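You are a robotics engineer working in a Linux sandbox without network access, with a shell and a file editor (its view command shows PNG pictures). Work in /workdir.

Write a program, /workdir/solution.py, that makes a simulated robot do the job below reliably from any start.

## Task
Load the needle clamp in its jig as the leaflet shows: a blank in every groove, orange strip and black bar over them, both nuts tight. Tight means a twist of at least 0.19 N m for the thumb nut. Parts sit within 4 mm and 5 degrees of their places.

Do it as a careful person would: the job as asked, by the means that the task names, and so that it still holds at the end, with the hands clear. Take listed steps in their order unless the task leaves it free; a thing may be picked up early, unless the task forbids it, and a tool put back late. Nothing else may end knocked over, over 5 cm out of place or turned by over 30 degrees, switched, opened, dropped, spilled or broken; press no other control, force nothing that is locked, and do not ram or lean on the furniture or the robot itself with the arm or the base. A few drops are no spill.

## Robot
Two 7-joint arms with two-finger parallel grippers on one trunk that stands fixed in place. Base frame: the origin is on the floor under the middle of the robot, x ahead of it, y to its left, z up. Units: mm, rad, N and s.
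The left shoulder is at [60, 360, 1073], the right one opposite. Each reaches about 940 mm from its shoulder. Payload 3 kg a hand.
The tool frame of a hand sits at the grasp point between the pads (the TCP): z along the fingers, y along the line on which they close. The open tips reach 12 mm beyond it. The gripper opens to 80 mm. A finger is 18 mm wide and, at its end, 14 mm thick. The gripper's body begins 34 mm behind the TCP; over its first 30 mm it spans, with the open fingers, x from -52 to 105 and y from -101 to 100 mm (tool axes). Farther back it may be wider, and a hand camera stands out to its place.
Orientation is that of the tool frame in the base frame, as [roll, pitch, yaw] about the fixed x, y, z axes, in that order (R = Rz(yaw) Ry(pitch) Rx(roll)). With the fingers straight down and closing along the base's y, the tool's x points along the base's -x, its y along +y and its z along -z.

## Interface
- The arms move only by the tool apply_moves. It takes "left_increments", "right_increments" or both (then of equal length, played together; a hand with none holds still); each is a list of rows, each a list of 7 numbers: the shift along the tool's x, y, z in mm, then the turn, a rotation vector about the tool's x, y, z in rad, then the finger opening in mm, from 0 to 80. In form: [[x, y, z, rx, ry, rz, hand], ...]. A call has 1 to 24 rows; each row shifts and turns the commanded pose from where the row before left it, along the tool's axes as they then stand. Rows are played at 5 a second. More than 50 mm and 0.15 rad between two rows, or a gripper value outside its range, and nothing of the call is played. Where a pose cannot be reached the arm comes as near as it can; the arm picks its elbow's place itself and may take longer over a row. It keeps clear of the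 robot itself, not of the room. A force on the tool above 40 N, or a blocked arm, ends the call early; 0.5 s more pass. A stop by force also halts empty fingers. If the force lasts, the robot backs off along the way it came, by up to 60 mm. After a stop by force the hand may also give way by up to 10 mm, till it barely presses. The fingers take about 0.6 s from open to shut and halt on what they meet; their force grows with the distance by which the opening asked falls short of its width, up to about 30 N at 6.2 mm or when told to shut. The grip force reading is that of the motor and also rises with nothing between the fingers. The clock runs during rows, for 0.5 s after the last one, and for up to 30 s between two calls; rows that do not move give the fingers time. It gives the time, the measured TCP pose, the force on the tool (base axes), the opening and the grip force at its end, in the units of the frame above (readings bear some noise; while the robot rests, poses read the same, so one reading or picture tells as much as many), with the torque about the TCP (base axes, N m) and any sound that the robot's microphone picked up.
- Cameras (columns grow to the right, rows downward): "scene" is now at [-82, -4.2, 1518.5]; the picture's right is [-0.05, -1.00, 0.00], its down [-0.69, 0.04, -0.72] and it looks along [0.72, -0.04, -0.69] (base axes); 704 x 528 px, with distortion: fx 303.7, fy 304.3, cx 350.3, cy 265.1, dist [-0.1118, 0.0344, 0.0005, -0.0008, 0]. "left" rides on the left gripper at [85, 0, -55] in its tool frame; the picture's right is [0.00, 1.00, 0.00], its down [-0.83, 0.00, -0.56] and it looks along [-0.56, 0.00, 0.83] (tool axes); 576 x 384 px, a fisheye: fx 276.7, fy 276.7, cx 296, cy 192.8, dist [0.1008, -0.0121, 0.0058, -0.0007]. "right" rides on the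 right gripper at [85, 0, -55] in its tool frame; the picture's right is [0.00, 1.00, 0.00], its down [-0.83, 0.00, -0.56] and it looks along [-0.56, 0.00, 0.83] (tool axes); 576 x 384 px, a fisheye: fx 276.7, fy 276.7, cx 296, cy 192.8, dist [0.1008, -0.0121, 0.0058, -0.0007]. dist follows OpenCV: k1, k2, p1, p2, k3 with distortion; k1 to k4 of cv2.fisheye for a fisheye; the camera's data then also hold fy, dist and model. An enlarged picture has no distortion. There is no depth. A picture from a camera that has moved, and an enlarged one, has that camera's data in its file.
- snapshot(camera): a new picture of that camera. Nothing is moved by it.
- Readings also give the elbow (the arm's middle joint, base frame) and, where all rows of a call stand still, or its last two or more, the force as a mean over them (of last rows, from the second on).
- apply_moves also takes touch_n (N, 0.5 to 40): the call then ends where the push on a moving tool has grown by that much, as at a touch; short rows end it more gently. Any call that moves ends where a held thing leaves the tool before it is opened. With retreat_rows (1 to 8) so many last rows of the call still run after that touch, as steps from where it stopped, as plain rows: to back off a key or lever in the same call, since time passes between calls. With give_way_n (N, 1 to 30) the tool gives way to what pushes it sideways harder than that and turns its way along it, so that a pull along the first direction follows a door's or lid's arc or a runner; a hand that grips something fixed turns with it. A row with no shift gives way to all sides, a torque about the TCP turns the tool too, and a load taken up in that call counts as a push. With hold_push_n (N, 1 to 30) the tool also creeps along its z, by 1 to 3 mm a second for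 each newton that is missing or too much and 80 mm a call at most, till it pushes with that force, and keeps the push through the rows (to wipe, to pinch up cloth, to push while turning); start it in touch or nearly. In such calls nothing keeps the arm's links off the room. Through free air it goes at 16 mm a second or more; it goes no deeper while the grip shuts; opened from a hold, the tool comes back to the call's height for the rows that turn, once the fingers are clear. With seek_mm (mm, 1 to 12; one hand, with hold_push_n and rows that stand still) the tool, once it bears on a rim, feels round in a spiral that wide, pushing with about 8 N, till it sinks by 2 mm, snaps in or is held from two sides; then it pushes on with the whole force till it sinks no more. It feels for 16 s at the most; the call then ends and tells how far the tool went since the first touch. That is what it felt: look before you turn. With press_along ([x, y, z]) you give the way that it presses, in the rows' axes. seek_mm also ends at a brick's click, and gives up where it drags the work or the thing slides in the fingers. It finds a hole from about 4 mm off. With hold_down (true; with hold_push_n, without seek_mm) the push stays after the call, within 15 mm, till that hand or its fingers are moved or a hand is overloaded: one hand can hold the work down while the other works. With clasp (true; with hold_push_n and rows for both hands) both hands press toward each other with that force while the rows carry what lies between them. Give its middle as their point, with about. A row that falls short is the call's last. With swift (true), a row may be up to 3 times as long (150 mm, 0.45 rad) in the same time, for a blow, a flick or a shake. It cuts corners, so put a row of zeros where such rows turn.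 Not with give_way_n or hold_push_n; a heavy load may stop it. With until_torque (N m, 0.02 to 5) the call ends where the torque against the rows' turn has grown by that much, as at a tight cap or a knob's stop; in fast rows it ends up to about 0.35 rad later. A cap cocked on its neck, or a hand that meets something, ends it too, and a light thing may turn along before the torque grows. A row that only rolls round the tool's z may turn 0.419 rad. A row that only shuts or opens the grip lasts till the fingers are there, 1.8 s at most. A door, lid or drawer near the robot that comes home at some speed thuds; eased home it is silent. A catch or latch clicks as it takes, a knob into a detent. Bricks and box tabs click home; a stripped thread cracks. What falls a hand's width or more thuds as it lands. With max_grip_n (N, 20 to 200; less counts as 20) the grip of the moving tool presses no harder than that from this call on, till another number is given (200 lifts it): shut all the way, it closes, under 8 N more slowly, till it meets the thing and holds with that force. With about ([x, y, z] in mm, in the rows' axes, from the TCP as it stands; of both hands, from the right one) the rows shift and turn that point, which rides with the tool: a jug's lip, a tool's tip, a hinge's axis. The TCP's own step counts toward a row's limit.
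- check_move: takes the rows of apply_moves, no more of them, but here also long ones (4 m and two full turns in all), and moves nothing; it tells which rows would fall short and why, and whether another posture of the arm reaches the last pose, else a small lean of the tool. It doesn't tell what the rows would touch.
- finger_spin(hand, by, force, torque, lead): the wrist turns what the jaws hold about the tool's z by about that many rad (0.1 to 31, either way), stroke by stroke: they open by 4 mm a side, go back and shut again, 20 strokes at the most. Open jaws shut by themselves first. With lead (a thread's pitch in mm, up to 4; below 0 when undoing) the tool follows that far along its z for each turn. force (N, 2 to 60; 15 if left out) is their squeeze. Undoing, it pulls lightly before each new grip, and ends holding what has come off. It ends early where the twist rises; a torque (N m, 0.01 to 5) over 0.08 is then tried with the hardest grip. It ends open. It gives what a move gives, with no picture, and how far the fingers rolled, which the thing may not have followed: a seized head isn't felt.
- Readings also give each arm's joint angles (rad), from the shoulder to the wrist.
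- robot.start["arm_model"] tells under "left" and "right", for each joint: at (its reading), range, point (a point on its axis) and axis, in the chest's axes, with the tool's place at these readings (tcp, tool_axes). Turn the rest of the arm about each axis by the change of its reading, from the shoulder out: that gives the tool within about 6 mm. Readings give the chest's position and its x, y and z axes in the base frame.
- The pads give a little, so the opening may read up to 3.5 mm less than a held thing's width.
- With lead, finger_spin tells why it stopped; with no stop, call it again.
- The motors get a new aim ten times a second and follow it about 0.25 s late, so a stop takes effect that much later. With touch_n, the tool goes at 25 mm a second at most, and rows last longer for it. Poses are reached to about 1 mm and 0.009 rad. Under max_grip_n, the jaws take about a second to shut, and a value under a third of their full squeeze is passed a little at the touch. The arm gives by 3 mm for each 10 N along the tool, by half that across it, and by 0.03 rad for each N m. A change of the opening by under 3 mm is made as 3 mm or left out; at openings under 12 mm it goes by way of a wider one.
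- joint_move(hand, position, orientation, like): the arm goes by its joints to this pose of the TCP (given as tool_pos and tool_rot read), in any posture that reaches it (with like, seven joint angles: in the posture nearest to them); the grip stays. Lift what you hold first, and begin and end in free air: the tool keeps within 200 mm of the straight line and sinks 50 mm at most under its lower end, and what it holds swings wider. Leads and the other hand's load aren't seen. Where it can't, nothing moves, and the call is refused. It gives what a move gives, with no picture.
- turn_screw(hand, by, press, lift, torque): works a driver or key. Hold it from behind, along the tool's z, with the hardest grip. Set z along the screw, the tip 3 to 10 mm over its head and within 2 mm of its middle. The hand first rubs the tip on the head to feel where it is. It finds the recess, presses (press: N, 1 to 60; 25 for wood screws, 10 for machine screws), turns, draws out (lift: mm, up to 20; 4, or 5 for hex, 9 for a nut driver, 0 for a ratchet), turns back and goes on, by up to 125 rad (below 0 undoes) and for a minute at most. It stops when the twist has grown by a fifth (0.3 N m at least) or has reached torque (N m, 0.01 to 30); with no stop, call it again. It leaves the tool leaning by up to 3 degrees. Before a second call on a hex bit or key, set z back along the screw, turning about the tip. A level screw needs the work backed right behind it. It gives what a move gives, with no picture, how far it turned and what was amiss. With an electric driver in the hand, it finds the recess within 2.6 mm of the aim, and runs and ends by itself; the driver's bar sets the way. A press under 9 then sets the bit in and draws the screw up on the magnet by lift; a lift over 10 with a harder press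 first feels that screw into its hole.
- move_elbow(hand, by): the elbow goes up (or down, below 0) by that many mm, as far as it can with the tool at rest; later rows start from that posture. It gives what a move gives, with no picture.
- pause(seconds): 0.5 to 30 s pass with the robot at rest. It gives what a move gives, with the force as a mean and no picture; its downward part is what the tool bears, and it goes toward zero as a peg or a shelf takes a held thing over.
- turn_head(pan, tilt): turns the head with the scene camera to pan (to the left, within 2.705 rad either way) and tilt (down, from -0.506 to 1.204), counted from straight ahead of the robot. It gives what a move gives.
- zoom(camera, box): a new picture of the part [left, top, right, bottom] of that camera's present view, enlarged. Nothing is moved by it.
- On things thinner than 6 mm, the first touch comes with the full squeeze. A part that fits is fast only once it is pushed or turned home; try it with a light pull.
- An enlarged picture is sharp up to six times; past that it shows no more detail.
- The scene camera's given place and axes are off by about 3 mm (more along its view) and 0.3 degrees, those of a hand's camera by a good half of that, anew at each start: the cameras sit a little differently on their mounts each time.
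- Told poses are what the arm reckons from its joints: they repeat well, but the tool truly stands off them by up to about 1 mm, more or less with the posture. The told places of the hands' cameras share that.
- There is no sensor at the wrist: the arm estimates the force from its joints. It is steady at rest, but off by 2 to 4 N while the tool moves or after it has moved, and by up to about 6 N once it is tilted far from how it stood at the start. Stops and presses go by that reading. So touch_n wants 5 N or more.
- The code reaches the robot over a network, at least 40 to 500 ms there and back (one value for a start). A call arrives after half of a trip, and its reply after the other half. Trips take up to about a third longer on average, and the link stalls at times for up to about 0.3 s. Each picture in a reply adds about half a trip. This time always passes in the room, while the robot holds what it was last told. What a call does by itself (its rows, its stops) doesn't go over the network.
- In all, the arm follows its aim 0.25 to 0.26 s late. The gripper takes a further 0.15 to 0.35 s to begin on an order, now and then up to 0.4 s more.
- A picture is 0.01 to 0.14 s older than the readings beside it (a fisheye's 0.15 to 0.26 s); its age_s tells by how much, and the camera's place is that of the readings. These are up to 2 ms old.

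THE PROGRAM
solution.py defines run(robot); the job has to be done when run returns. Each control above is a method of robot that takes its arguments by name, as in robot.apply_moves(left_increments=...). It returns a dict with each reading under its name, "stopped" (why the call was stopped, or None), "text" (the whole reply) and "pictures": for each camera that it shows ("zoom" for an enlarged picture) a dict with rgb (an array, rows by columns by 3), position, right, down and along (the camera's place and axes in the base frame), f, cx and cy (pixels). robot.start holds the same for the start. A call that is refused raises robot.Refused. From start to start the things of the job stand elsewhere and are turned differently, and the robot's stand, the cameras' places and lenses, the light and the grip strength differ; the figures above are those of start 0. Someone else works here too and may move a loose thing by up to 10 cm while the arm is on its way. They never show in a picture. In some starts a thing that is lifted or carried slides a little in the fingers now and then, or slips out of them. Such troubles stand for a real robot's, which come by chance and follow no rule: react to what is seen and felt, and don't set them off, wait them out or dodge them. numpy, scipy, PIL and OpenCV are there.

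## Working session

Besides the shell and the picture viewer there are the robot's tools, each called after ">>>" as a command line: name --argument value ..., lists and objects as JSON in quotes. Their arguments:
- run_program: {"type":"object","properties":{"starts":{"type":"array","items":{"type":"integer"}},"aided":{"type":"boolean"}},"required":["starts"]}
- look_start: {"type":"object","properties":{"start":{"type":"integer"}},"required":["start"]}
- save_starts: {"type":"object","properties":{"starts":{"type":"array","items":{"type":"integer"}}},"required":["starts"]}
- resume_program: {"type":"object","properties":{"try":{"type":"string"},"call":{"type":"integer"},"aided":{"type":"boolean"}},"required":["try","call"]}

Start 0 reads:
t: 0.0
left_tool_pos: [650.2, 255.2, 1009.5]
left_tool_rot: [3.14, 0.002, 3.142]
left_contact_force: [0.0, 0.0, 0.0]
left_ft_torque: [0.0, 0.0, 0.0]
left_grip_width: 79.9
left_gripper_force: 0.0
left_joint angles: [0.112, 0.213, 0.068, 1.955, -0.019, 0.972, 0.188]
left_elbow: [205.8, 338.1, 1363.9]
right_tool_pos: [482.1, -252.8, 1082.3]
right_tool_rot: [-3.142, -0.002, -3.141]
right_contact_force: [0.0, 0.0, 0.0]
right_ft_torque: [0.0, 0.0, 0.0]
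right_grip_width: 79.9
right_gripper_force: 0.1
right_joint angles: [0.117, -0.349, 0.122, 2.409, 0.047, 1.082, 0.211]
right_elbow: [28.0, -353.9, 1398.2]
chest position: [-0.1, 0.1, 1073.1]
chest axes: [[1.0, 0.0, 0.0], [0.0, 1.0, 0.0], [0.0, 0.0, 1.0]]
head pan, tilt: [-0.052, 0.766]
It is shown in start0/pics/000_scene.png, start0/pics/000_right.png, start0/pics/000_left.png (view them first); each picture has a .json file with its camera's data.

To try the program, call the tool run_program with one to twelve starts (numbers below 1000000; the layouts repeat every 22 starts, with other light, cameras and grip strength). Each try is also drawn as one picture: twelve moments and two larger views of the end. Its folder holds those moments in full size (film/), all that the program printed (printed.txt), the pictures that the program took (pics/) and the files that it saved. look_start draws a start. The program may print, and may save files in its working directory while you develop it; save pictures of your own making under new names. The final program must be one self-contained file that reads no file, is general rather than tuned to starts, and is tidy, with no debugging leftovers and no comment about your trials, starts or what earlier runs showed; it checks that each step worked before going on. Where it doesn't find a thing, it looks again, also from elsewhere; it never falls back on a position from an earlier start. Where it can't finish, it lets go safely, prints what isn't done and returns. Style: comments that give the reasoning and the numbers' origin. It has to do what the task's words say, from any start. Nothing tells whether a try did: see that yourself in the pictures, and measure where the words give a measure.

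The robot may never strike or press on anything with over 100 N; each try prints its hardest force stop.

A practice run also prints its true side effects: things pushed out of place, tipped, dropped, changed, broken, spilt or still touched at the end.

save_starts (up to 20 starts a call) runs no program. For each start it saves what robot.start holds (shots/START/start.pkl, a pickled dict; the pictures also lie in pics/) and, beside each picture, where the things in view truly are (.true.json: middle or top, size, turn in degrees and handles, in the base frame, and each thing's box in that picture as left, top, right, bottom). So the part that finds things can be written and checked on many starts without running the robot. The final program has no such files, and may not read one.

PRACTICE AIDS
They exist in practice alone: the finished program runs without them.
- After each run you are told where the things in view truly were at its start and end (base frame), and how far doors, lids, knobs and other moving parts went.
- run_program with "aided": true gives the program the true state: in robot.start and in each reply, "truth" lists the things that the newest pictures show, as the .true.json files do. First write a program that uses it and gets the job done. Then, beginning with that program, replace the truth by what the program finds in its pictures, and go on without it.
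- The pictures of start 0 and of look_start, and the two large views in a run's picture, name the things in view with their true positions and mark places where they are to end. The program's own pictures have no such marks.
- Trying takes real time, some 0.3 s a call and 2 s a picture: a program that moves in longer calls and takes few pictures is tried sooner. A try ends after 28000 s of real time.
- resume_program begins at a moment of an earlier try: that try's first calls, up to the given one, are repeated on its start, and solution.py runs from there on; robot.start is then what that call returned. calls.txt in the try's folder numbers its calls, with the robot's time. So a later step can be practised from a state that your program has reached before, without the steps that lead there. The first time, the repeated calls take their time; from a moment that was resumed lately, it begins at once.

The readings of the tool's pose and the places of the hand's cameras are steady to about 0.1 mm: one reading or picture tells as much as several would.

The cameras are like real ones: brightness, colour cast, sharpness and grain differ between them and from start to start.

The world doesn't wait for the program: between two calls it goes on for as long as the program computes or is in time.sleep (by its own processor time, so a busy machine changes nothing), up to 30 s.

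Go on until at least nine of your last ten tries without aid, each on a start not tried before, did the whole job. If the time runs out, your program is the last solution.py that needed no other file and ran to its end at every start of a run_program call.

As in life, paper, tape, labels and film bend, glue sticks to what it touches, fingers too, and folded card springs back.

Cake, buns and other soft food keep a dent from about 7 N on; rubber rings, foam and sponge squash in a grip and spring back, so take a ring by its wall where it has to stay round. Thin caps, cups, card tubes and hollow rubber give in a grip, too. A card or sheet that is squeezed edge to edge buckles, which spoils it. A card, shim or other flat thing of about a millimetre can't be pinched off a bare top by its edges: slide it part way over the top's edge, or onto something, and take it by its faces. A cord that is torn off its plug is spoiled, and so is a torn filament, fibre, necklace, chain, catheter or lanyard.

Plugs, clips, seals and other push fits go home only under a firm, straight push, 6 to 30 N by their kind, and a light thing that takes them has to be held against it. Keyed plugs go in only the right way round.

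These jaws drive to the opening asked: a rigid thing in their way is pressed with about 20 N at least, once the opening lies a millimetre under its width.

```bash
cd /workdir; ls -laR . | head -50; cat start0/pics/*.json; nproc; free -g; python3 -V; pip list 2>/dev/null
```

```text
.:
total 16
drwxr-xr-x  4 agent agent 4096 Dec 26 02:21 .
drwxr-xr-x 22 root  root  4096 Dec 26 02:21 ..
drwxr-xr-x  2 agent agent 4096 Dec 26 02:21 pics
drwxr-xr-x  3 agent agent 4096 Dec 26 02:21 start0

./pics:
total 8
drwxr-xr-x 2 agent agent 4096 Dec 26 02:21 .
drwxr-xr-x 4 agent agent 4096 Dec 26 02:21 ..

./start0:
total 12
drwxr-xr-x 3 agent agent 4096 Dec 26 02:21 .
drwxr-xr-x 4 agent agent 4096 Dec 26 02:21 ..
drwxr-xr-x 2 agent agent 4096 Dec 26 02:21 pics

./start0/pics:
total 1060
drwxr-xr-x 2 agent agent   4096 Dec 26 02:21 .
drwxr-xr-x 3 agent agent   4096 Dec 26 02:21 ..
-rw-r--r-- 1 agent agent    269 Jan  1  1970 000_left.json
-rw-r--r-- 1 agent agent 265431 Jan  1  1970 000_left.png
-rw-r--r-- 1 agent agent    272 Jan  1  1970 000_right.json
-rw-r--r-- 1 agent agent 287121 Jan  1  1970 000_right.png
-rw-r--r-- 1 agent agent    271 Jan  1  1970 000_scene.json
-rw-r--r-- 1 agent agent 505497 Jan  1  1970 000_scene.png
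{"position": [564.6, 254.4, 1064.2], "right": [-0.0003, 1.0, 0.0006], "down": [0.826, -0.0001, 0.5636], "along": [0.5636, 0.0008, -0.826], "f": 276.7, "cx": 296.0, "cy": 192.8, "fy": 276.7, "dist": [0.1008, -0.0121, 0.0058, -0.0007], "model": "fisheye", "age_s": 0.216}{"position": [397.1, -253.0, 1138.3], "right": [-0.0003, 1.0, -0.0006], "down": [0.8276, 0.0006, 0.5614], "along": [0.5614, -0.0003, -0.8276], "f": 276.7, "cx": 296.0, "cy": 192.8, "fy": 276.7, "dist": [0.1008, -0.0121, 0.0058, -0.0007], "model": "fisheye", "age_s": 0.21}{"position": [-82.0, -4.2, 1518.5], "right": [-0.0517, -0.9987, 0.0], "down": [-0.693, 0.0359, -0.72], "along": [0.7191, -0.0372, -0.694], "f": 303.7, "cx": 350.3, "cy": 265.1, "fy": 304.3, "dist": [-0.1118, 0.0344, 0.0005, -0.0008, 0], "model": "radial", "age_s": 0.017}2
               total        used        free      shared  buff/cache   available
Mem:               3           0           3           0           0           3
Swap:              0           0           0
Python 3.13.15
```

View /workdir/start0/pics/000_scene.png

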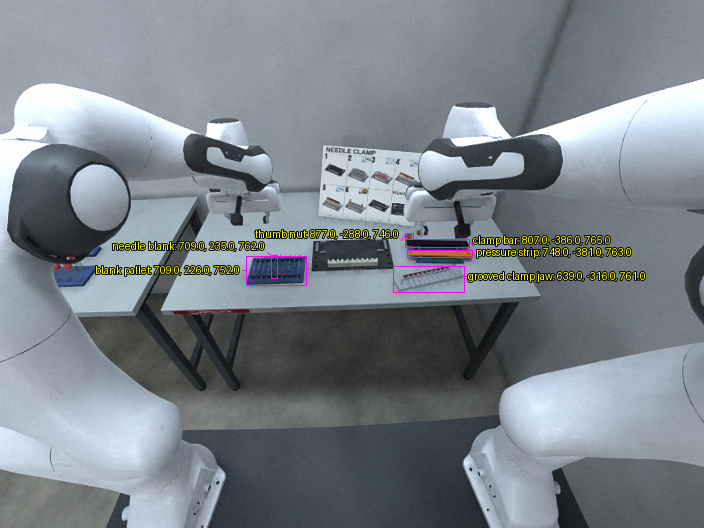

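View /workdir/start0/pics/000_right.png

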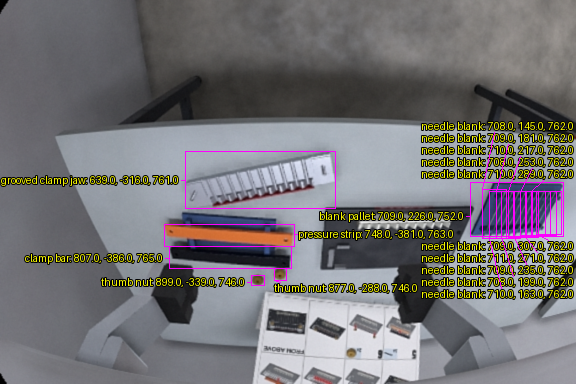

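View /workdir/start0/pics/000_left.png

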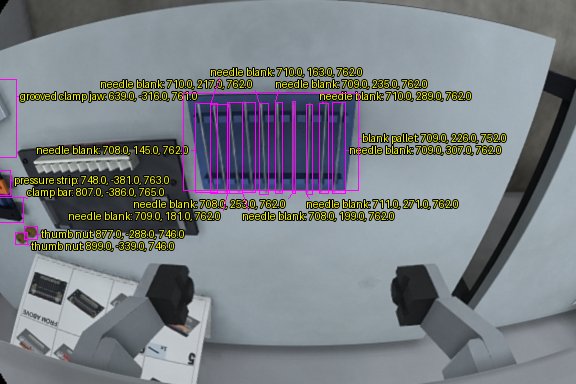

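>>> save_starts --starts '[0,1,2,3,4,5,6,7,8,9,10,11]'

```text
shots/0: start.pkl, pics/000_scene.true.json, pics/000_right.true.json, pics/000_left.true.json
shots/1: start.pkl, pics/000_scene.true.json, pics/000_right.true.json, pics/000_left.true.json
shots/2: start.pkl, pics/000_scene.true.json, pics/000_right.true.json, pics/000_left.true.json
shots/3: start.pkl, pics/000_scene.true.json, pics/000_right.true.json, pics/000_left.true.json
shots/4: start.pkl, pics/000_scene.true.json, pics/000_right.true.json, pics/000_left.true.json
shots/5: start.pkl, pics/000_scene.true.json, pics/000_right.true.json, pics/000_left.true.json
shots/6: start.pkl, pics/000_scene.true.json, pics/000_right.true.json, pics/000_left.true.json
shots/7: start.pkl, pics/000_scene.true.json, pics/000_right.true.json, pics/000_left.true.json
shots/8: start.pkl, pics/000_scene.true.json, pics/000_right.true.json, pics/000_left.true.json
shots/9: start.pkl, pics/000_scene.true.json, pics/000_right.true.json, pics/000_left.true.json
shots/10: start.pkl, pics/000_scene.true.json, pics/000_right.true.json, pics/000_left.true.json
shots/11: start.pkl, pics/000_scene.true.json, pics/000_right.true.json, pics/000_left.true.json
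```

```bash
cd /workdir; cat > solution.py <<'EOF'
import numpy as np
def run(robot):
    print({k:v for k,v in robot.start.items() if k not in('pictures',)})
    r=robot.zoom(camera='scene',box=[315,138,430,228]); print(r['text'])
    r=robot.zoom(camera='scene',box=[300,215,410,295])
    r=robot.zoom(camera='scene',box=[380,220,490,300])
    r=robot.zoom(camera='right',box=[245,280,425,384]); print(r['text'])
    print({k:v for k,v in r['pictures']['zoom'].items() if k!='rgb'})
EOF
python3 -c "import cv2,scipy,numpy;print(cv2.__version__,scipy.__version__,numpy.__version__)"
```

```text
4.12.0 1.16.1 2.3.5
```

>>> run_program --starts '[0]' --aided true

```text
start 0: the program ran to its end; ended at 1 s after 4 calls; force stops 0; side effects: none; picture: runs/002_start0/film.png
truly, at the start (base frame, mm): grooved clamp jaw middle [639.0, -316.0, 761.0], turned -78.0 degrees; needle blank middle [709.0, 307.0, 762.0], turned -90.0 degrees; needle blank middle [710.0, 289.0, 762.0], turned -90.0 degrees; needle blank middle [711.0, 271.0, 762.0], turned -90.0 degrees; needle blank middle [708.0, 253.0, 762.0], turned -90.0 degrees; needle blank middle [709.0, 235.0, 762.0], turned -90.0 degrees; needle blank middle [710.0, 217.0, 762.0], turned -90.0 degrees; needle blank middle [708.0, 199.0, 762.0], turned -90.0 degrees; needle blank middle [709.0, 181.0, 762.0], turned -90.0 degrees; needle blank middle [710.0, 163.0, 762.0], turned -90.0 degrees; needle blank middle [708.0, 145.0, 762.0], turned -90.0 degrees; pressure strip middle [748.0, -381.0, 763.0], turned -95.0 degrees; clamp bar middle [807.0, -386.0, 765.0], turned -95.0 degrees; thumb nut middle [877.0, -288.0, 746.0], turned -110.0 degrees; thumb nut middle [899.0, -339.0, 746.0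], turned -83.0 degrees; blank pallet middle [709.0, 226.0, 752.0], turned -90.0 degrees
truly, at the end (base frame, mm): grooved clamp jaw middle [639.0, -316.0, 761.0], turned -78.0 degrees; needle blank middle [709.0, 307.0, 762.0], turned -90.0 degrees; needle blank middle [710.0, 289.0, 762.0], turned -90.0 degrees; needle blank middle [711.0, 271.0, 762.0], turned -90.0 degrees; needle blank middle [708.0, 253.0, 762.0], turned -90.0 degrees; needle blank middle [709.0, 235.0, 762.0], turned -90.0 degrees; needle blank middle [710.0, 217.0, 762.0], turned -90.0 degrees; needle blank middle [708.0, 199.0, 762.0], turned -90.0 degrees; needle blank middle [709.0, 181.0, 762.0], turned -90.0 degrees; needle blank middle [710.0, 163.0, 762.0], turned -90.0 degrees; needle blank middle [708.0, 145.0, 762.0], turned -90.0 degrees; pressure strip middle [748.0, -381.0, 763.0], turned -95.0 degrees; clamp bar middle [807.0, -386.0, 765.0], turned -95.0 degrees; thumb nut middle [877.0, -288.0, 746.0], turned -110.0 degrees; thumb nut middle [899.0, -339.0, 746.0], turned -83.0 degrees; blank pallet middle [709.0, 226.0, 752.0], turned -90.0 degrees
5.0, 'tilt': 0, 'foot_top_z': [760.0, 766.0]}, {'name': 'clamp bar', 'centre': [807.0, -386.0, 765.0], 'size': [244.0, 28.0, 10.0], 'yaw': -95.0, 'tilt': 0, 'foot_top_z': [760.0, 770.0]}, {'name': 'thumb nut', 'centre': [877.0, -288.0, 746.0], 'size': [26.0, 26.0, 13.0], 'yaw': -110.0, 'tilt': 0, 'foot_top_z': [740.0, 753.0]}, {'name': 'thumb nut', 'centre': [899.0, -339.0, 746.0], 'size': [26.0, 26.0, 13.0], 'yaw': -83.0, 'tilt': 0, 'foot_top_z': [740.0, 753.0]}, {'name': 'blank pallet', 'centre': [709.0, 226.0, 752.0], 'size': [200.0, 132.0, 24.0], 'yaw': -90.0, 'tilt': 0, 'foot_top_z': [740.0, 764.0]}], 'arm_model': {'left':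 {'at': [0.11118, 0.2138, 0.06859, 1.95529, -0.01902, 0.97197, 0.18867], 'range': [[-2.86234, 2.86234], [-1.72788, 1.72788], [-2.86234, 2.86234], [0.10472, 3.03687], [-2.86234, 2.86234], [-0.57596, 3.12414], [-3.64774, 2.07694]], 'point': [[60.0, 360.0, 0.0], [60.0, 360.0, 0.0], [126.6, 352.6, 308.8], [205.9, 338.0, 291.3], [563.6, 271.4, 143.4], [563.6, 271.4, 143.4], [650.2, 255.0, 36.5]], 'axis': [[0.0, 0.0, -1.0], [0.111, 0.9938, 0.0], [-0.2108, 0.0235, -0.9772], [0.1773, 0.9841, -0.0145], [-0.812, 0.1546, 0.5628], [0.1878, 0.9822, 0.0012], [-0.0013, -0.0009, 1.0]], 'slides': [False, False, False, False, False, False, False], 'tcp': [650.3, 255.1, -63.5], 'tool_axes': [[-1.0, 0.0002, -0.0013], [0.0002, 1.0, 0.0009], [0.0013, 0.0009, -1.0]]}, 'right': {'at': [0.11746, -0.34889, 0.12217, 2.40855, 0.04765, 1.08176, 0.21049], 'range': [[-2.86234, 2.86234], [-1.72788, 1.72788], [-2.86234, 2.86234], [0.10472, 3.03687], [-2.86234, 2.86234], [-0.57596, 3.12414], [-3.64774, 2.07694]], 'point': [[60.0, -360.0, 0.0], [60.0, -360.0, 0.0], [-47.3, -372.7, 297.0], [27.9, -353.7, 325.0], [396.3, -271.1, 216.7], [396.3, -271.1, 216.7], [482.2, -252.8, 109.5]], 'axis': [[0.0, 0.0, 1.0], [-0.1172, 0.9931, 0.0], [-0.3396, -0.0401, 0.9397], [-0.2301, 0.9723, -0.0417], [0.8626, 0.1839, -0.4713], [-0.2083, 0.9781, 0.0004], [-0.0017, 0.0, -1.0]], 'slides': [False, False, False, False, False, False, False], 'tcp': [482.1, -252.8, 9.5], 'tool_axes': [[-1.0, 0.0006, 0.0017], [0.0005, 1.0, 0.0], [-0.0017, 0.0, -1.0]]}}}
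5.62 times; it has an f, cx and cy of its own
2.70 times; it has an f, cx and cy of its own
{'position': array([ 397. , -253. , 1138.2]), 'right': array([-4.e-04,  1.e+00, -6.e-04]), 'down': array([8.278e-01, 7.000e-04, 5.611e-01]), 'along': array([ 5.611e-01, -3.000e-04, -8.278e-01]), 'f': 746.5, 'cx': 156.9, 'cy': -143.6, 'age_s': 0.209}
```

```bash
cd /workdir; ls -R runs/002_start0; cat runs/002_start0/calls.txt; cat shots/0/pics/000_right.true.json | head -c 3000; echo; head -c 1500 runs/002_start0/printed.txt
```

```text
runs/002_start0:
calls.txt
film
film.png
pics
printed.txt
solution.py

runs/002_start0/film:
00_0s.png
01_0s.png
02_0s.png
03_0s.png
04_0s.png
05_0s.png
06_1s.png
07_1s.png
08_1s.png
09_1s.png
10_1s.png
11_1s.png

runs/002_start0/pics:
000_left.json
000_left.png
000_right.json
000_right.png
000_scene.json
000_scene.png
001_zoom.json
001_zoom.png
002_zoom.json
002_zoom.png
003_zoom.json
003_zoom.png
004_zoom.json
004_zoom.png
1 0.1 s zoom
2 0.2 s zoom
3 0.4 s zoom
4 0.5 s zoom
{"time_s": 0.0, "things": [{"name": "grooved clamp jaw", "centre": [639.0, -316.0, 761.0], "size": [250.0, 52.0, 42.0], "yaw": -78.0, "tilt": 0, "foot_top_z": [740.0, 782.0], "box": [185, 151, 335, 208]}, {"name": "needle blank", "centre": [709.0, 307.0, 762.0], "size": [3.0, 120.0, 3.0], "yaw": -90.0, "tilt": 0, "foot_top_z": [760.0, 763.0], "box": [536, 191, 561, 234]}, {"name": "needle blank", "centre": [710.0, 289.0, 762.0], "size": [3.0, 120.0, 3.0], "yaw": -90.0, "tilt": 0, "foot_top_z": [760.0, 763.0], "box": [531, 191, 556, 235]}, {"name": "needle blank", "centre": [711.0, 271.0, 762.0], "size": [3.0, 120.0, 3.0], "yaw": -90.0, "tilt": 0, "foot_top_z": [760.0, 763.0], "box": [525, 191, 550, 236]}, {"name": "needle blank", "centre": [708.0, 253.0, 762.0], "size": [3.0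, 120.0, 3.0], "yaw": -90.0, "tilt": 0, "foot_top_z": [760.0, 763.0], "box": [520, 191, 545, 235]}, {"name": "needle blank", "centre": [709.0, 235.0, 762.0], "size": [3.0, 120.0, 3.0], "yaw": -90.0, "tilt": 0, "foot_top_z": [760.0, 763.0], "box": [514, 191, 538, 237]}, {"name": "needle blank", "centre": [710.0, 217.0, 762.0], "size": [3.0, 120.0, 3.0], "yaw": -90.0, "tilt": 0, "foot_top_z": [760.0, 763.0], "box": [508, 191, 532, 237]}, {"name": "needle blank", "centre": [708.0, 199.0, 762.0], "size": [3.0, 120.0, 3.0], "yaw": -90.0, "tilt": 0, "foot_top_z": [760.0, 763.0], "box": [501, 191, 526, 236]}, {"name": "needle blank", "centre": [709.0, 181.0, 762.0], "size": [3.0, 120.0, 3.0], "yaw": -90.0, "tilt": 0, "foot_top_z": [760.0, 763.0], "box": [496, 191, 520, 238]}, {"name": "needle blank", "centre": [710.0, 163.0, 762.0], "size": [3.0, 120.0, 3.0], "yaw": -90.0, "tilt": 0, "foot_top_z": [760.0, 763.0], "box": [489, 191, 513, 238]}, {"name": "needle blank", "centre": [708.0, 145.0, 762.0], "size": [3.0, 120.0, 3.0], "yaw": -90.0, "tilt": 0, "foot_top_z": [760.0, 763.0], "box": [482, 189, 506, 238]}, {"name": "pressure strip", "centre": [748.0, -381.0, 763.0], "size": [244.0, 28.0, 6.0], "yaw": -95.0, "tilt": 0, "foot_top_z": [760.0, 766.0], "box": [164, 224, 294, 246]}, {"name": "clamp bar", "centre": [807.0, -386.0, 765.0], "size": [244.0, 28.0, 10.0], "yaw": -95.0, "tilt": 0, "foot_top_z": [760.0, 770.0], "box": [169, 246, 291, 268]}, {"name": "thumb nut", "centre": [877.0, -288.0, 746.0], "size": [26.0, 26.0, 13.0], "yaw": -110.0, "tilt": 0, "foot_top_z": [740.0, 753.0], "box": [274, 268, 286, 280]}, {"name": "thumb nut", "centre": [899.0, -339.0, 746.0], "size": [26.0, 26.0, 13.0], "yaw": -83.0, "tilt": 0, "foot_top_z": [740.0, 753.0], "box": [251, 275, 264, 285]},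 {"name": "blank pallet", "centre": [709.0, 226.0, 752.0], "size": [200.0, 132.0, 24.0], "yaw": -90.0, "tilt": 0, "foot_top_z": [740.0, 764.0], "box": [470, 182, 563, 236]}]}
{'stopped': None, 'text': 't: 0.0\nleft_tool_pos: [650.2, 255.2, 1009.5]\nleft_tool_rot: [3.14, 0.002, 3.142]\nleft_contact_force: [0.0, 0.0, 0.0]\nleft_ft_torque: [0.0, 0.0, 0.0]\nleft_grip_width: 79.9\nleft_gripper_force: 0.0\nleft_joint angles: [0.112, 0.213, 0.068, 1.955, -0.019, 0.972, 0.188]\nleft_elbow: [205.8, 338.1, 1363.9]\nright_tool_pos: [482.1, -252.8, 1082.3]\nright_tool_rot: [-3.142, -0.002, -3.141]\nright_contact_force: [0.0, 0.0, 0.0]\nright_ft_torque: [0.0, 0.0, 0.0]\nright_grip_width: 79.9\nright_gripper_force: 0.1\nright_joint angles: [0.117, -0.349, 0.122, 2.409, 0.047, 1.082, 0.211]\nright_elbow: [28.0, -353.9, 1398.2]\nchest position: [-0.1, 0.1, 1073.1]\nchest axes: [[1.0, 0.0, 0.0], [0.0, 1.0, 0.0], [0.0, 0.0, 1.0]]\nhead pan, tilt: [-0.052, 0.766]', 't': 0.0, 'left_tool_pos': [650.2, 255.2, 1009.5], 'left_tool_rot': [3.14, 0.002, 3.142], 'left_contact_force': [0.0, 0.0, 0.0], 'left_ft_torque': [0.0, 0.0, 0.0], 'left_grip_width': 79.9, 'left_gripper_force': 0.0, 'left_joint angles': [0.112, 0.213, 0.068, 1.955, -0.019, 0.972, 0.188], 'left_elbow': [205.8, 338.1, 1363.9], 'right_tool_pos': [482.1, -252.8, 1082.3], 'right_tool_rot': [-3.142, -0.002, -3.141], 'right_contact_force': [0.0, 0.0, 0.0], 'right_ft_torque': [0.0, 0.0, 0.0], 'right_grip_width': 79.9, 'right_gripper_force': 0.1, 'right_joint angles': [0.117, -0.349, 0.122, 2.409, 0.047, 1.082, 0.211], 'right_elbow': [28.0, -353.9, 1398.2], 'chest position': [-0.1, 0.1, 1073.1], 'chest axes': [[1.
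```

View /workdir/runs/002_start0/film.png

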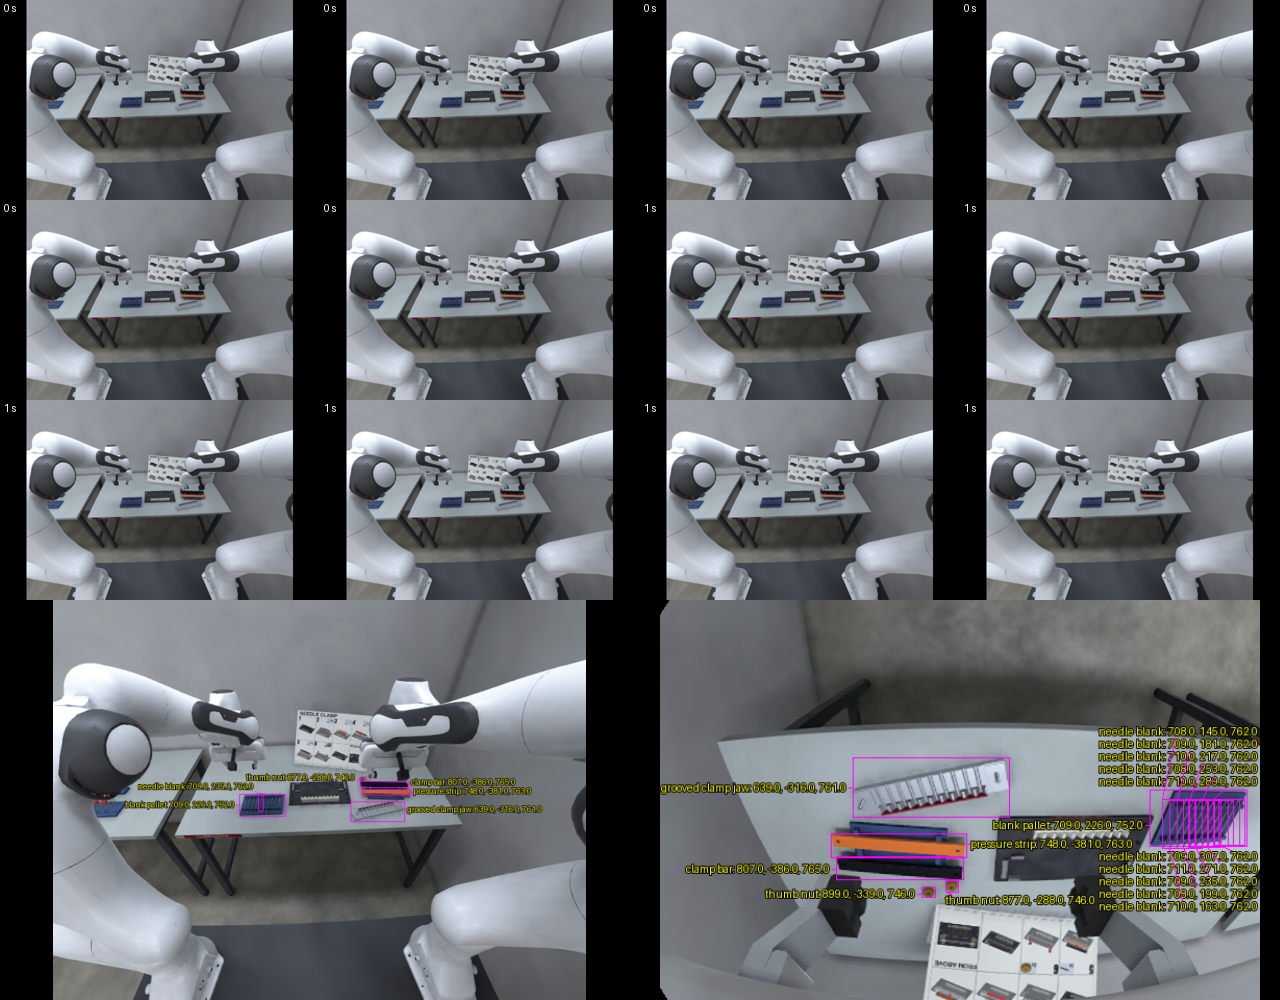

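View /workdir/runs/002_start0/pics/001_zoom.png

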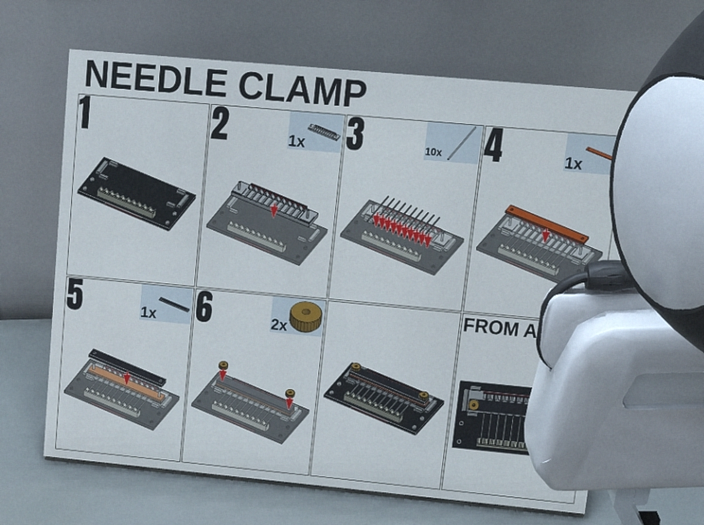

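View /workdir/runs/002_start0/pics/002_zoom.png

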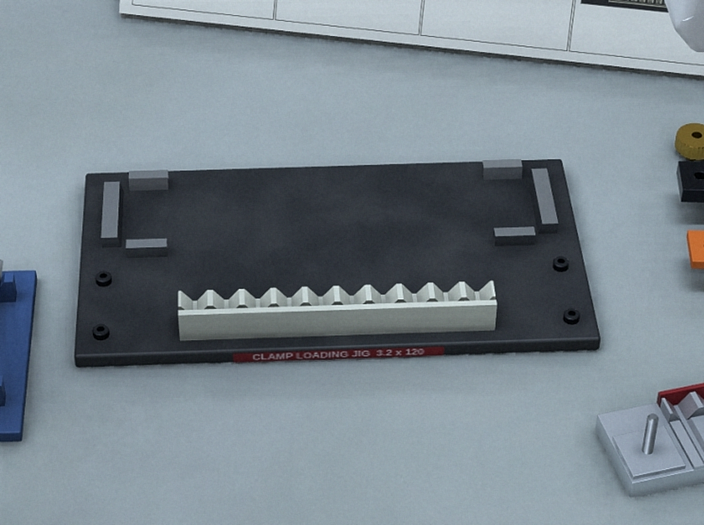

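View /workdir/runs/002_start0/pics/003_zoom.png

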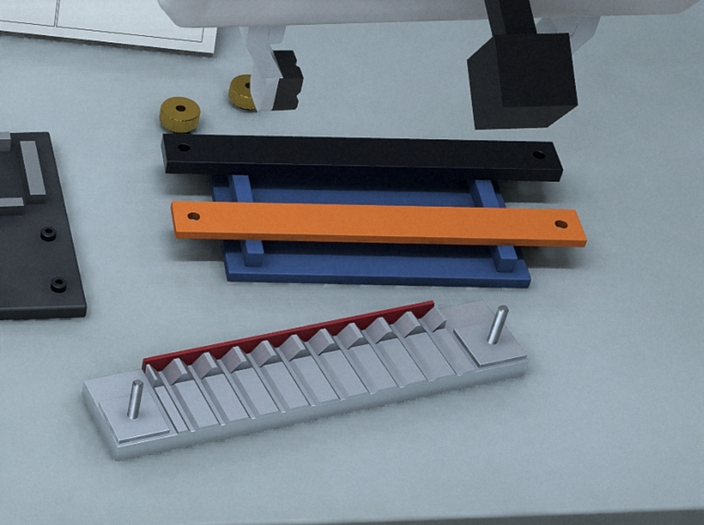

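```bash
cd /workdir; cat > ov.py <<'EOF'
import pickle,json,sys,numpy as np,cv2
ims=[]
for s in range(12):
    d=pickle.load(open(f'shots/{s}/start.pkl','rb'))
    print(s,d['left_tool_pos'],d['right_tool_pos'],d['chest position'],d['head pan, tilt'])
    th={}
    for c in('scene','left','right'):
        for t in json.load(open(f'shots/{s}/pics/000_{c}.true.json'))['things']:
            th[(t['name'],tuple(t['centre']))]=t
    nb=0
    for (n,c),t in th.items():
        if n=='needle blank': nb+=1; continue
        print('   ',n,c,t['size'],t['yaw'],t['foot_top_z'])
    print('    blanks',nb)
    im=d['pictures']['scene']['rgb'][100:400,130:600]
    im=np.ascontiguousarray(im); cv2.putText(im,str(s),(5,20),0,0.7,(255,255,0),2)
    ims.append(im)
g=np.vstack([np.hstack(ims[i*3:i*3+3]) for i in range(4)])
cv2.imwrite('pics/ov.png',g[...,::-1])
print(d.keys()); print({k:v for k,v in d['pictures']['left'].items() if k!='rgb'})
EOF
python3 ov.py
```

```text
0 [650.2, 255.2, 1009.5] [482.1, -252.8, 1082.3] [-0.1, 0.1, 1073.1] [-0.052, 0.766]
    grooved clamp jaw (639.0, -316.0, 761.0) [250.0, 52.0, 42.0] -78.0 [740.0, 782.0]
    pressure strip (748.0, -381.0, 763.0) [244.0, 28.0, 6.0] -95.0 [760.0, 766.0]
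    clamp bar (807.0, -386.0, 765.0) [244.0, 28.0, 10.0] -95.0 [760.0, 770.0]
    thumb nut (877.0, -288.0, 746.0) [26.0, 26.0, 13.0] -110.0 [740.0, 753.0]
    thumb nut (899.0, -339.0, 746.0) [26.0, 26.0, 13.0] -83.0 [740.0, 753.0]
    blank pallet (709.0, 226.0, 752.0) [200.0, 132.0, 24.0] -90.0 [740.0, 764.0]
    blanks 10
1 [467.5, 229.5, 1083.4] [598.4, -294.6, 1025.8] [0.1, -0.1, 1073.0] [-0.045, 0.757]
    grooved clamp jaw (623.0, -386.0, 761.0) [250.0, 52.0, 42.0] -93.0 [740.0, 782.0]
    pressure strip (718.0, -319.0, 763.0) [244.0, 28.0, 6.0] -85.0 [760.0, 766.0]
    clamp bar (778.0, -314.0, 765.0) [244.0, 28.0, 10.0] -85.0 [760.0, 770.0]
    thumb nut (851.0, -274.0, 746.0) [26.0, 26.0, 13.0] -97.0 [740.0, 753.0]
    thumb nut (907.0, -269.0, 746.0) [26.0, 26.0, 13.0] -80.0 [740.0, 753.0]
    strip rest (748.0, -317.0, 750.0) [180.0, 120.0, 20.0] -85.0 [740.0, 760.0]
    blanks 10
2 [493.8, 172.6, 1056.9] [623.7, -207.3, 1026.6] [-0.0, -0.0, 1073.0] [-0.108, 0.756]
    grooved clamp jaw (613.0, -396.0, 761.0) [250.0, 52.0, 42.0] -79.0 [740.0, 782.0]
    pressure strip (734.0, -316.0, 763.0) [244.0, 28.0, 6.0] -94.0 [760.0, 766.0]
    clamp bar (794.0, -320.0, 765.0) [244.0, 28.0, 10.0] -94.0 [760.0, 770.0]
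    thumb nut (904.0, -159.0, 746.0) [26.0, 26.0, 13.0] -104.0 [740.0, 753.0]
    thumb nut (902.0, -345.0, 746.0) [26.0, 26.0, 13.0] -92.0 [740.0, 753.0]
    strip rest (764.0, -318.0, 750.0) [180.0, 120.0, 20.0] -94.0 [740.0, 760.0]
    blanks 10
3 [504.6, 211.0, 1029.1] [535.7, -213.1, 1032.9] [-0.1, -0.0, 1073.0] [-0.051, 0.77]
    grooved clamp jaw (599.0, -357.0, 761.0) [250.0, 52.0, 42.0] -82.0 [740.0, 782.0]
    pressure strip (723.0, -358.0, 763.0) [244.0, 28.0, 6.0] -92.0 [760.0, 766.0]
    clamp bar (783.0, -360.0, 765.0) [244.0, 28.0, 10.0] -92.0 [760.0, 770.0]
    thumb nut (845.0, -298.0, 746.0) [26.0, 26.0, 13.0] -90.0 [740.0, 753.0]
    thumb nut (892.0, -275.0, 746.0) [26.0, 26.0, 13.0] -82.0 [740.0, 753.0]
    blank pallet (676.0, 233.0, 752.0) [200.0, 132.0, 24.0] -58.0 [740.0, 764.0]
    blanks 10
4 [584.6, 240.3, 1035.0] [601.1, -204.7, 1027.6] [0.1, -0.0, 1073.1] [-0.082, 0.763]
    grooved clamp jaw (632.0, -376.0, 761.0) [250.0, 52.0, 42.0] -102.0 [740.0, 782.0]
    pressure strip (737.0, -356.0, 763.0) [244.0, 28.0, 6.0] -86.0 [760.0, 766.0]
    clamp bar (797.0, -352.0, 765.0) [244.0, 28.0, 10.0] -86.0 [760.0, 770.0]
    thumb nut (929.0, -276.0, 746.0) [26.0, 26.0, 13.0] -104.0 [740.0, 753.0]
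    thumb nut (879.0, -311.0, 746.0) [26.0, 26.0, 13.0] -79.0 [740.0, 753.0]
    blank pallet (742.0, 280.0, 752.0) [200.0, 132.0, 24.0] -98.0 [740.0, 764.0]
    blanks 10
5 [631.7, 205.2, 1054.6] [586.3, -266.9, 987.0] [0.2, 0.0, 1073.1] [0.01, 0.752]
    grooved clamp jaw (643.0, -288.0, 761.0) [250.0, 52.0, 42.0] -91.0 [740.0, 782.0]
    pressure strip (735.0, -354.0, 763.0) [244.0, 28.0, 6.0] -77.0 [760.0, 766.0]
    clamp bar (794.0, -341.0, 765.0) [244.0, 28.0, 10.0] -77.0 [760.0, 770.0]
    thumb nut (904.0, -280.0, 746.0) [26.0, 26.0, 13.0] -64.0 [740.0, 753.0]
    thumb nut (925.0, -372.0, 746.0) [26.0, 26.0, 13.0] -78.0 [740.0, 753.0]
    strip rest (765.0, -347.0, 750.0) [180.0, 120.0, 20.0] -77.0 [740.0, 760.0]
    blanks 10
6 [580.8, 203.9, 1000.3] [367.9, -645.1, 1003.6] [0.0, -0.1, 1073.1] [-0.145, 0.63]
    grooved clamp jaw (654.0, -393.0, 761.0) [250.0, 52.0, 42.0] -86.0 [740.0, 782.0]
    pressure strip (756.0, -337.0, 763.0) [244.0, 28.0, 6.0] -91.0 [760.0, 766.0]
    clamp bar (815.0, -338.0, 765.0) [244.0, 28.0, 10.0] -91.0 [760.0, 770.0]
    thumb nut (936.0, -271.0, 746.0) [26.0, 26.0, 13.0] -96.0 [740.0, 753.0]
    thumb nut (910.0, -333.0, 746.0) [26.0, 26.0, 13.0] -93.0 [740.0, 753.0]
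    blank pallet (778.0, 273.0, 752.0) [200.0, 132.0, 24.0] -107.0 [740.0, 764.0]
    blanks 10
7 [545.3, 215.9, 999.3] [479.1, -268.7, 1042.9] [0.1, -0.1, 1073.0] [-0.037, 0.742]
    grooved clamp jaw (649.0, -374.0, 761.0) [250.0, 52.0, 42.0] -89.0 [740.0, 782.0]
    pressure strip (749.0, -347.0, 763.0) [244.0, 28.0, 6.0] -96.0 [760.0, 766.0]
    clamp bar (809.0, -353.0, 765.0) [244.0, 28.0, 10.0] -96.0 [760.0, 770.0]
    thumb nut (922.0, -210.0, 746.0) [26.0, 26.0, 13.0] -94.0 [740.0, 753.0]
    thumb nut (916.0, -329.0, 746.0) [26.0, 26.0, 13.0] -91.0 [740.0, 753.0]
    blank pallet (700.0, 231.0, 752.0) [200.0, 132.0, 24.0] -67.0 [740.0, 764.0]
    blanks 10
8 [480.5, 227.1, 1004.0] [521.6, -258.5, 1010.6] [-0.1, -0.0, 1073.1] [-0.017, 0.768]
    grooved clamp jaw (635.0, -288.0, 761.0) [250.0, 52.0, 42.0] -76.0 [740.0, 782.0]
    pressure strip (739.0, -352.0, 763.0) [244.0, 28.0, 6.0] -89.0 [760.0, 766.0]
    clamp bar (799.0, -351.0, 765.0) [244.0, 28.0, 10.0] -89.0 [760.0, 770.0]
    thumb nut (865.0, -262.0, 746.0) [26.0, 26.0, 13.0] -75.0 [740.0, 753.0]
    thumb nut (880.0, -356.0, 746.0) [26.0, 26.0, 13.0] -97.0 [740.0, 753.0]
    blank pallet (673.0, 236.0, 752.0) [200.0, 132.0, 24.0] -94.0 [740.0, 764.0]
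    blanks 10
9 [613.8, 239.0, 1048.9] [497.9, -203.7, 1061.0] [-0.2, 0.2, 1073.0] [-0.084, 0.74]
    grooved clamp jaw (648.0, -401.0, 761.0) [250.0, 52.0, 42.0] -91.0 [740.0, 782.0]
    pressure strip (744.0, -357.0, 763.0) [244.0, 28.0, 6.0] -91.0 [760.0, 766.0]
    clamp bar (804.0, -358.0, 765.0) [244.0, 28.0, 10.0] -91.0 [760.0, 770.0]
    thumb nut (884.0, -275.0, 746.0) [26.0, 26.0, 13.0] -62.0 [740.0, 753.0]
    thumb nut (943.0, -336.0, 746.0) [26.0, 26.0, 13.0] -98.0 [740.0, 753.0]
    blank pallet (693.0, 232.0, 752.0) [200.0, 132.0, 24.0] -98.0 [740.0, 764.0]
    blanks 10
10 [454.0, 730.8, 986.6] [580.9, -243.8, 993.2] [0.2, 0.1, 1073.0] [-0.077, 0.77]
    grooved clamp jaw (635.0, -396.0, 761.0) [250.0, 52.0, 42.0] -106.0 [740.0, 782.0]
    pressure strip (742.0, -381.0, 763.0) [244.0, 28.0, 6.0] -90.0 [760.0, 766.0]
    clamp bar (802.0, -381.0, 765.0) [244.0, 28.0, 10.0] -90.0 [760.0, 770.0]
    thumb nut (870.0, -276.0, 746.0) [26.0, 26.0, 13.0] -95.0 [740.0, 753.0]
    thumb nut (881.0, -348.0, 746.0) [26.0, 26.0, 13.0] -75.0 [740.0, 753.0]
    strip rest (772.0, -381.0, 750.0) [180.0, 120.0, 20.0] -90.0 [740.0, 760.0]
    blanks 10
11 [497.4, 205.2, 1015.5] [623.3, -235.5, 1007.9] [-0.1, 0.0, 1073.0] [-0.112, 0.752]
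    grooved clamp jaw (616.0, -376.0, 761.0) [250.0, 52.0, 42.0] -85.0 [740.0, 782.0]
    pressure strip (733.0, -400.0, 763.0) [244.0, 28.0, 6.0] -75.0 [760.0, 766.0]
    clamp bar (791.0, -384.0, 765.0) [244.0, 28.0, 10.0] -75.0 [760.0, 770.0]
    thumb nut (902.0, -191.0, 746.0) [26.0, 26.0, 13.0] -116.0 [740.0, 753.0]
    thumb nut (876.0, -321.0, 746.0) [26.0, 26.0, 13.0] -79.0 [740.0, 753.0]
    strip rest (762.0, -392.0, 750.0) [180.0, 120.0, 20.0] -75.0 [740.0, 760.0]
    blanks 10
dict_keys(['stopped', 'text', 't', 'left_tool_pos', 'left_tool_rot', 'left_contact_force', 'left_ft_torque', 'left_grip_width', 'left_gripper_force', 'left_joint angles', 'left_elbow', 'right_tool_pos', 'right_tool_rot', 'right_contact_force', 'right_ft_torque', 'right_grip_width', 'right_gripper_force', 'right_joint angles', 'right_elbow', 'chest position', 'chest axes', 'head pan, tilt', 'pictures', 'arm_model'])
{'position': array([ 412.1,  204.1, 1070.2]), 'right': array([-0.0025,  1.    , -0.0014]), 'down': array([0.8285, 0.0029, 0.5599]), 'along': array([ 5.599e-01,  3.000e-04, -8.285e-01]), 'f': 276.7, 'cx': 296.0, 'cy': 192.8, 'fy': 276.7, 'dist': array([ 0.1008, -0.0121,  0.0058, -0.0007]), 'model': 'fisheye', 'age_s': 0.201}
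```

View /workdir/pics/ov.png

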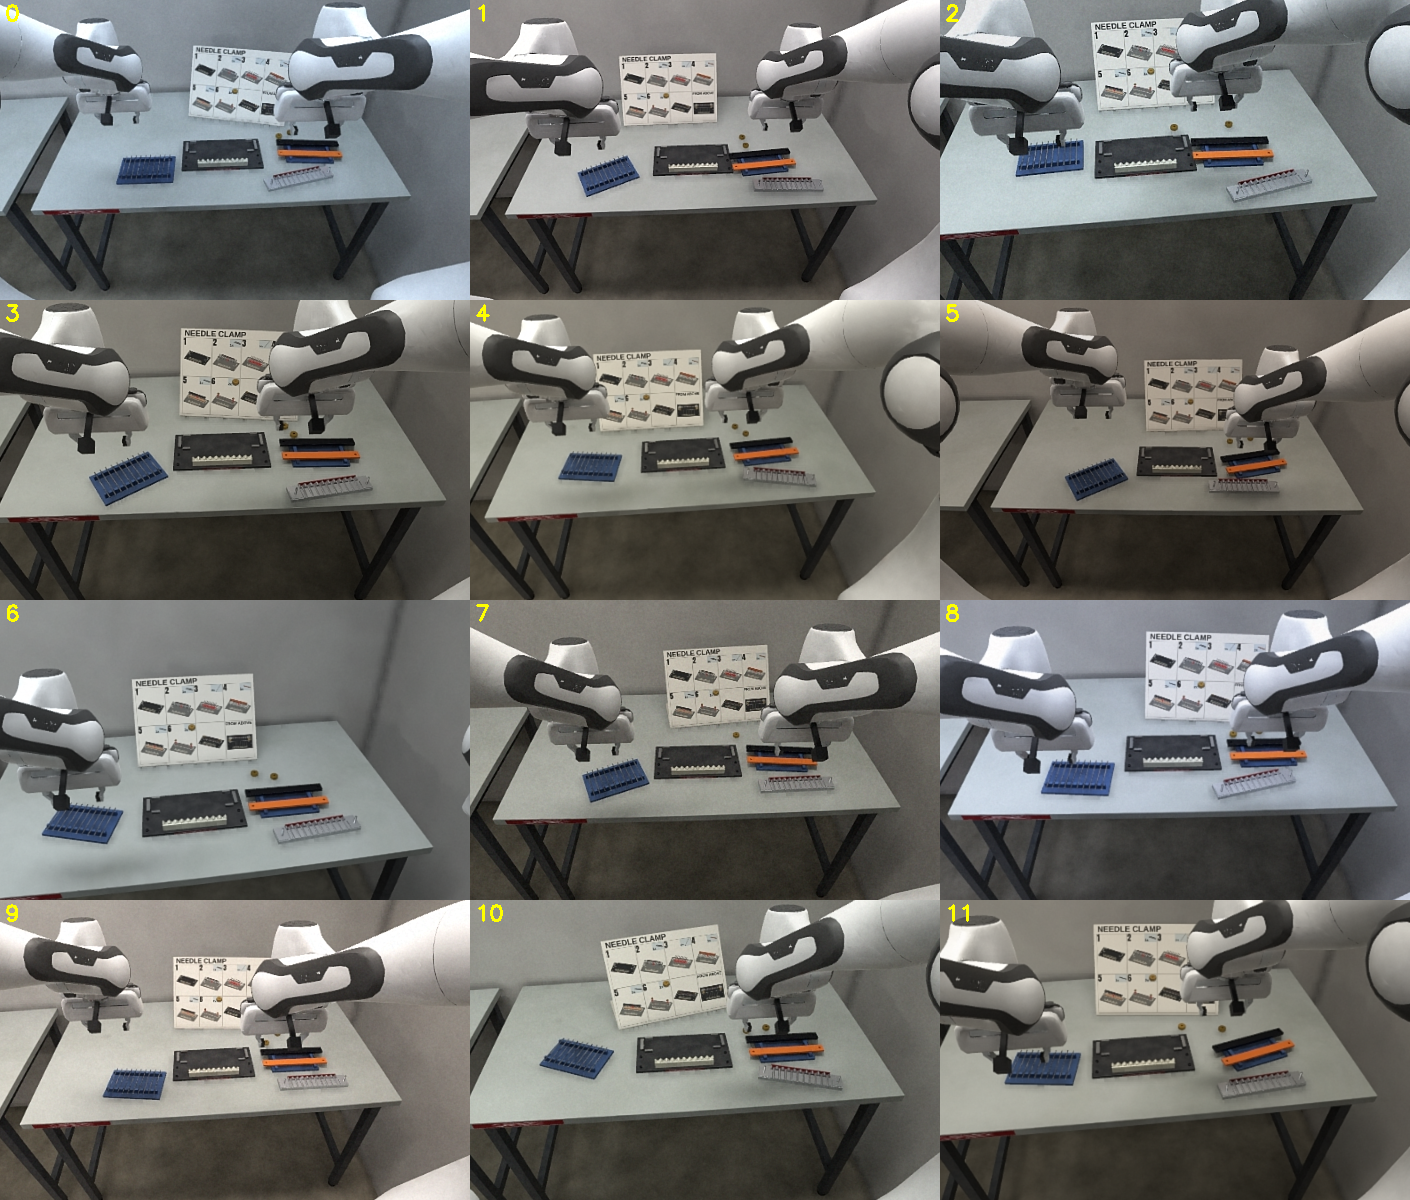

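```bash
cd /workdir; mkdir -p dev; cat > dev/lib0.py <<'EOF'
import numpy as np, cv2, pickle
from scipy.spatial.transform import Rotation as Rot

def down(yaw=0.0, pitch=0.0):
    """fingers down; yaw about base z; pitch>0 leans the fingers' tips forward (+x)"""
    R0=np.diag([-1.0,1.0,-1.0])
    return (Rot.from_euler('z',yaw)*Rot.from_euler('y',-pitch)).as_matrix()@R0

class Bot:
    def __init__(s,robot):
        s.r=robot; s.last=robot.start; s.grip={'left':80.,'right':80.}; s.log=[]
    def pose(s,h):
        return np.array(s.last[h+'_tool_pos']),Rot.from_euler('xyz',s.last[h+'_tool_rot']).as_matrix()
    def rows(s,p0,R0,p1,R1,g,step=45,ang=0.14):
        rv=Rot.from_matrix(R0.T@R1).as_rotvec()
        n=int(max(1,np.ceil(np.linalg.norm(p1-p0)/step),np.ceil(np.linalg.norm(rv)/ang)))
        out=[]
        for i in range(n):
            Ri=R0@Rot.from_rotvec(rv*i/n).as_matrix()
            out.append([*map(float,Ri.T@(p1-p0)/n),*map(float,rv/n),float(g)])
        return out
    def go(s,h,p,R=None,g=None,step=45,still=0,**kw):
        p0,R0=s.pose(h)
        if R is None:R=R0
        if g is not None:s.grip[h]=g
        rows=s.rows(p0,R0,np.array(p,float),R,s.grip[h],step)+[[0,0,0,0,0,0,float(s.grip[h])]]*still
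        for i in range(0,len(rows),24):
            s.last=s.r.apply_moves(**{h+'_increments':rows[i:i+24]},**kw)
            if s.last['stopped']:break
        p1,R1=s.pose(h)
        print('go',h,np.round(p,1),'err',np.round(p1-p,2),np.round(Rot.from_matrix(R1@R.T).as_rotvec(),4),'F',s.last[h+'_contact_force'],'w',s.last[h+'_grip_width'],s.last[h+'_gripper_force'],s.last['stopped'],'t',s.last['t'],list(s.last['pictures']))
        return s.last
    def zoom(s,h,box,tag=''):
        r=s.r.zoom(camera=h,box=[int(b) for b in box]); pic=r['pictures']['zoom']
        s.log.append((tag,h,s.pose(h) if h!='scene' else None,pic)); return pic
    def snap(s,h,tag=''):
        r=s.r.snapshot(camera=h); pic=r['pictures'][h]
        s.log.append((tag,h,s.pose(h) if h!='scene' else None,pic)); return pic
    def save(s): pickle.dump(s.log,open('log.pkl','wb'))
EOF
cat dev/lib0.py > solution.py; cat >> solution.py <<'EOF'
def run(robot):
    b=Bot(robot)
    for j in range(2):
      for i in range(2):
        b.zoom('scene',[260+62*i,172+45*j,260+62*i+70,172+45*j+52])
    # camera straight down: pitch -0.595
    def cam_at(h,c,yaw=0,pitch=-0.595):
        R=down(yaw,pitch); b.go(h,np.array(c)-R@np.array([85,0,-55.]),R,still=2)
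    print(b.last['text'])
    cam_at('right',[654,-393,1000]); print(b.last['text'])
    b.snap('right'); b.zoom('right',[296-144,192-96,296+144,192+96])
    cam_at('right',[785,-337,1000]); b.zoom('right',[296-144,192-96,296+144,192+96])
    cam_at('right',[760,-40,1000]); b.zoom('right',[296-192,192-128,296+192,192+128])
    cam_at('right',[640,-393,1000]);
    cam_at('left',[778,273,1000]); b.zoom('left',[296-144,192-96,296+144,192+96])
    b.save()
EOF
```

```text
(no output)
```

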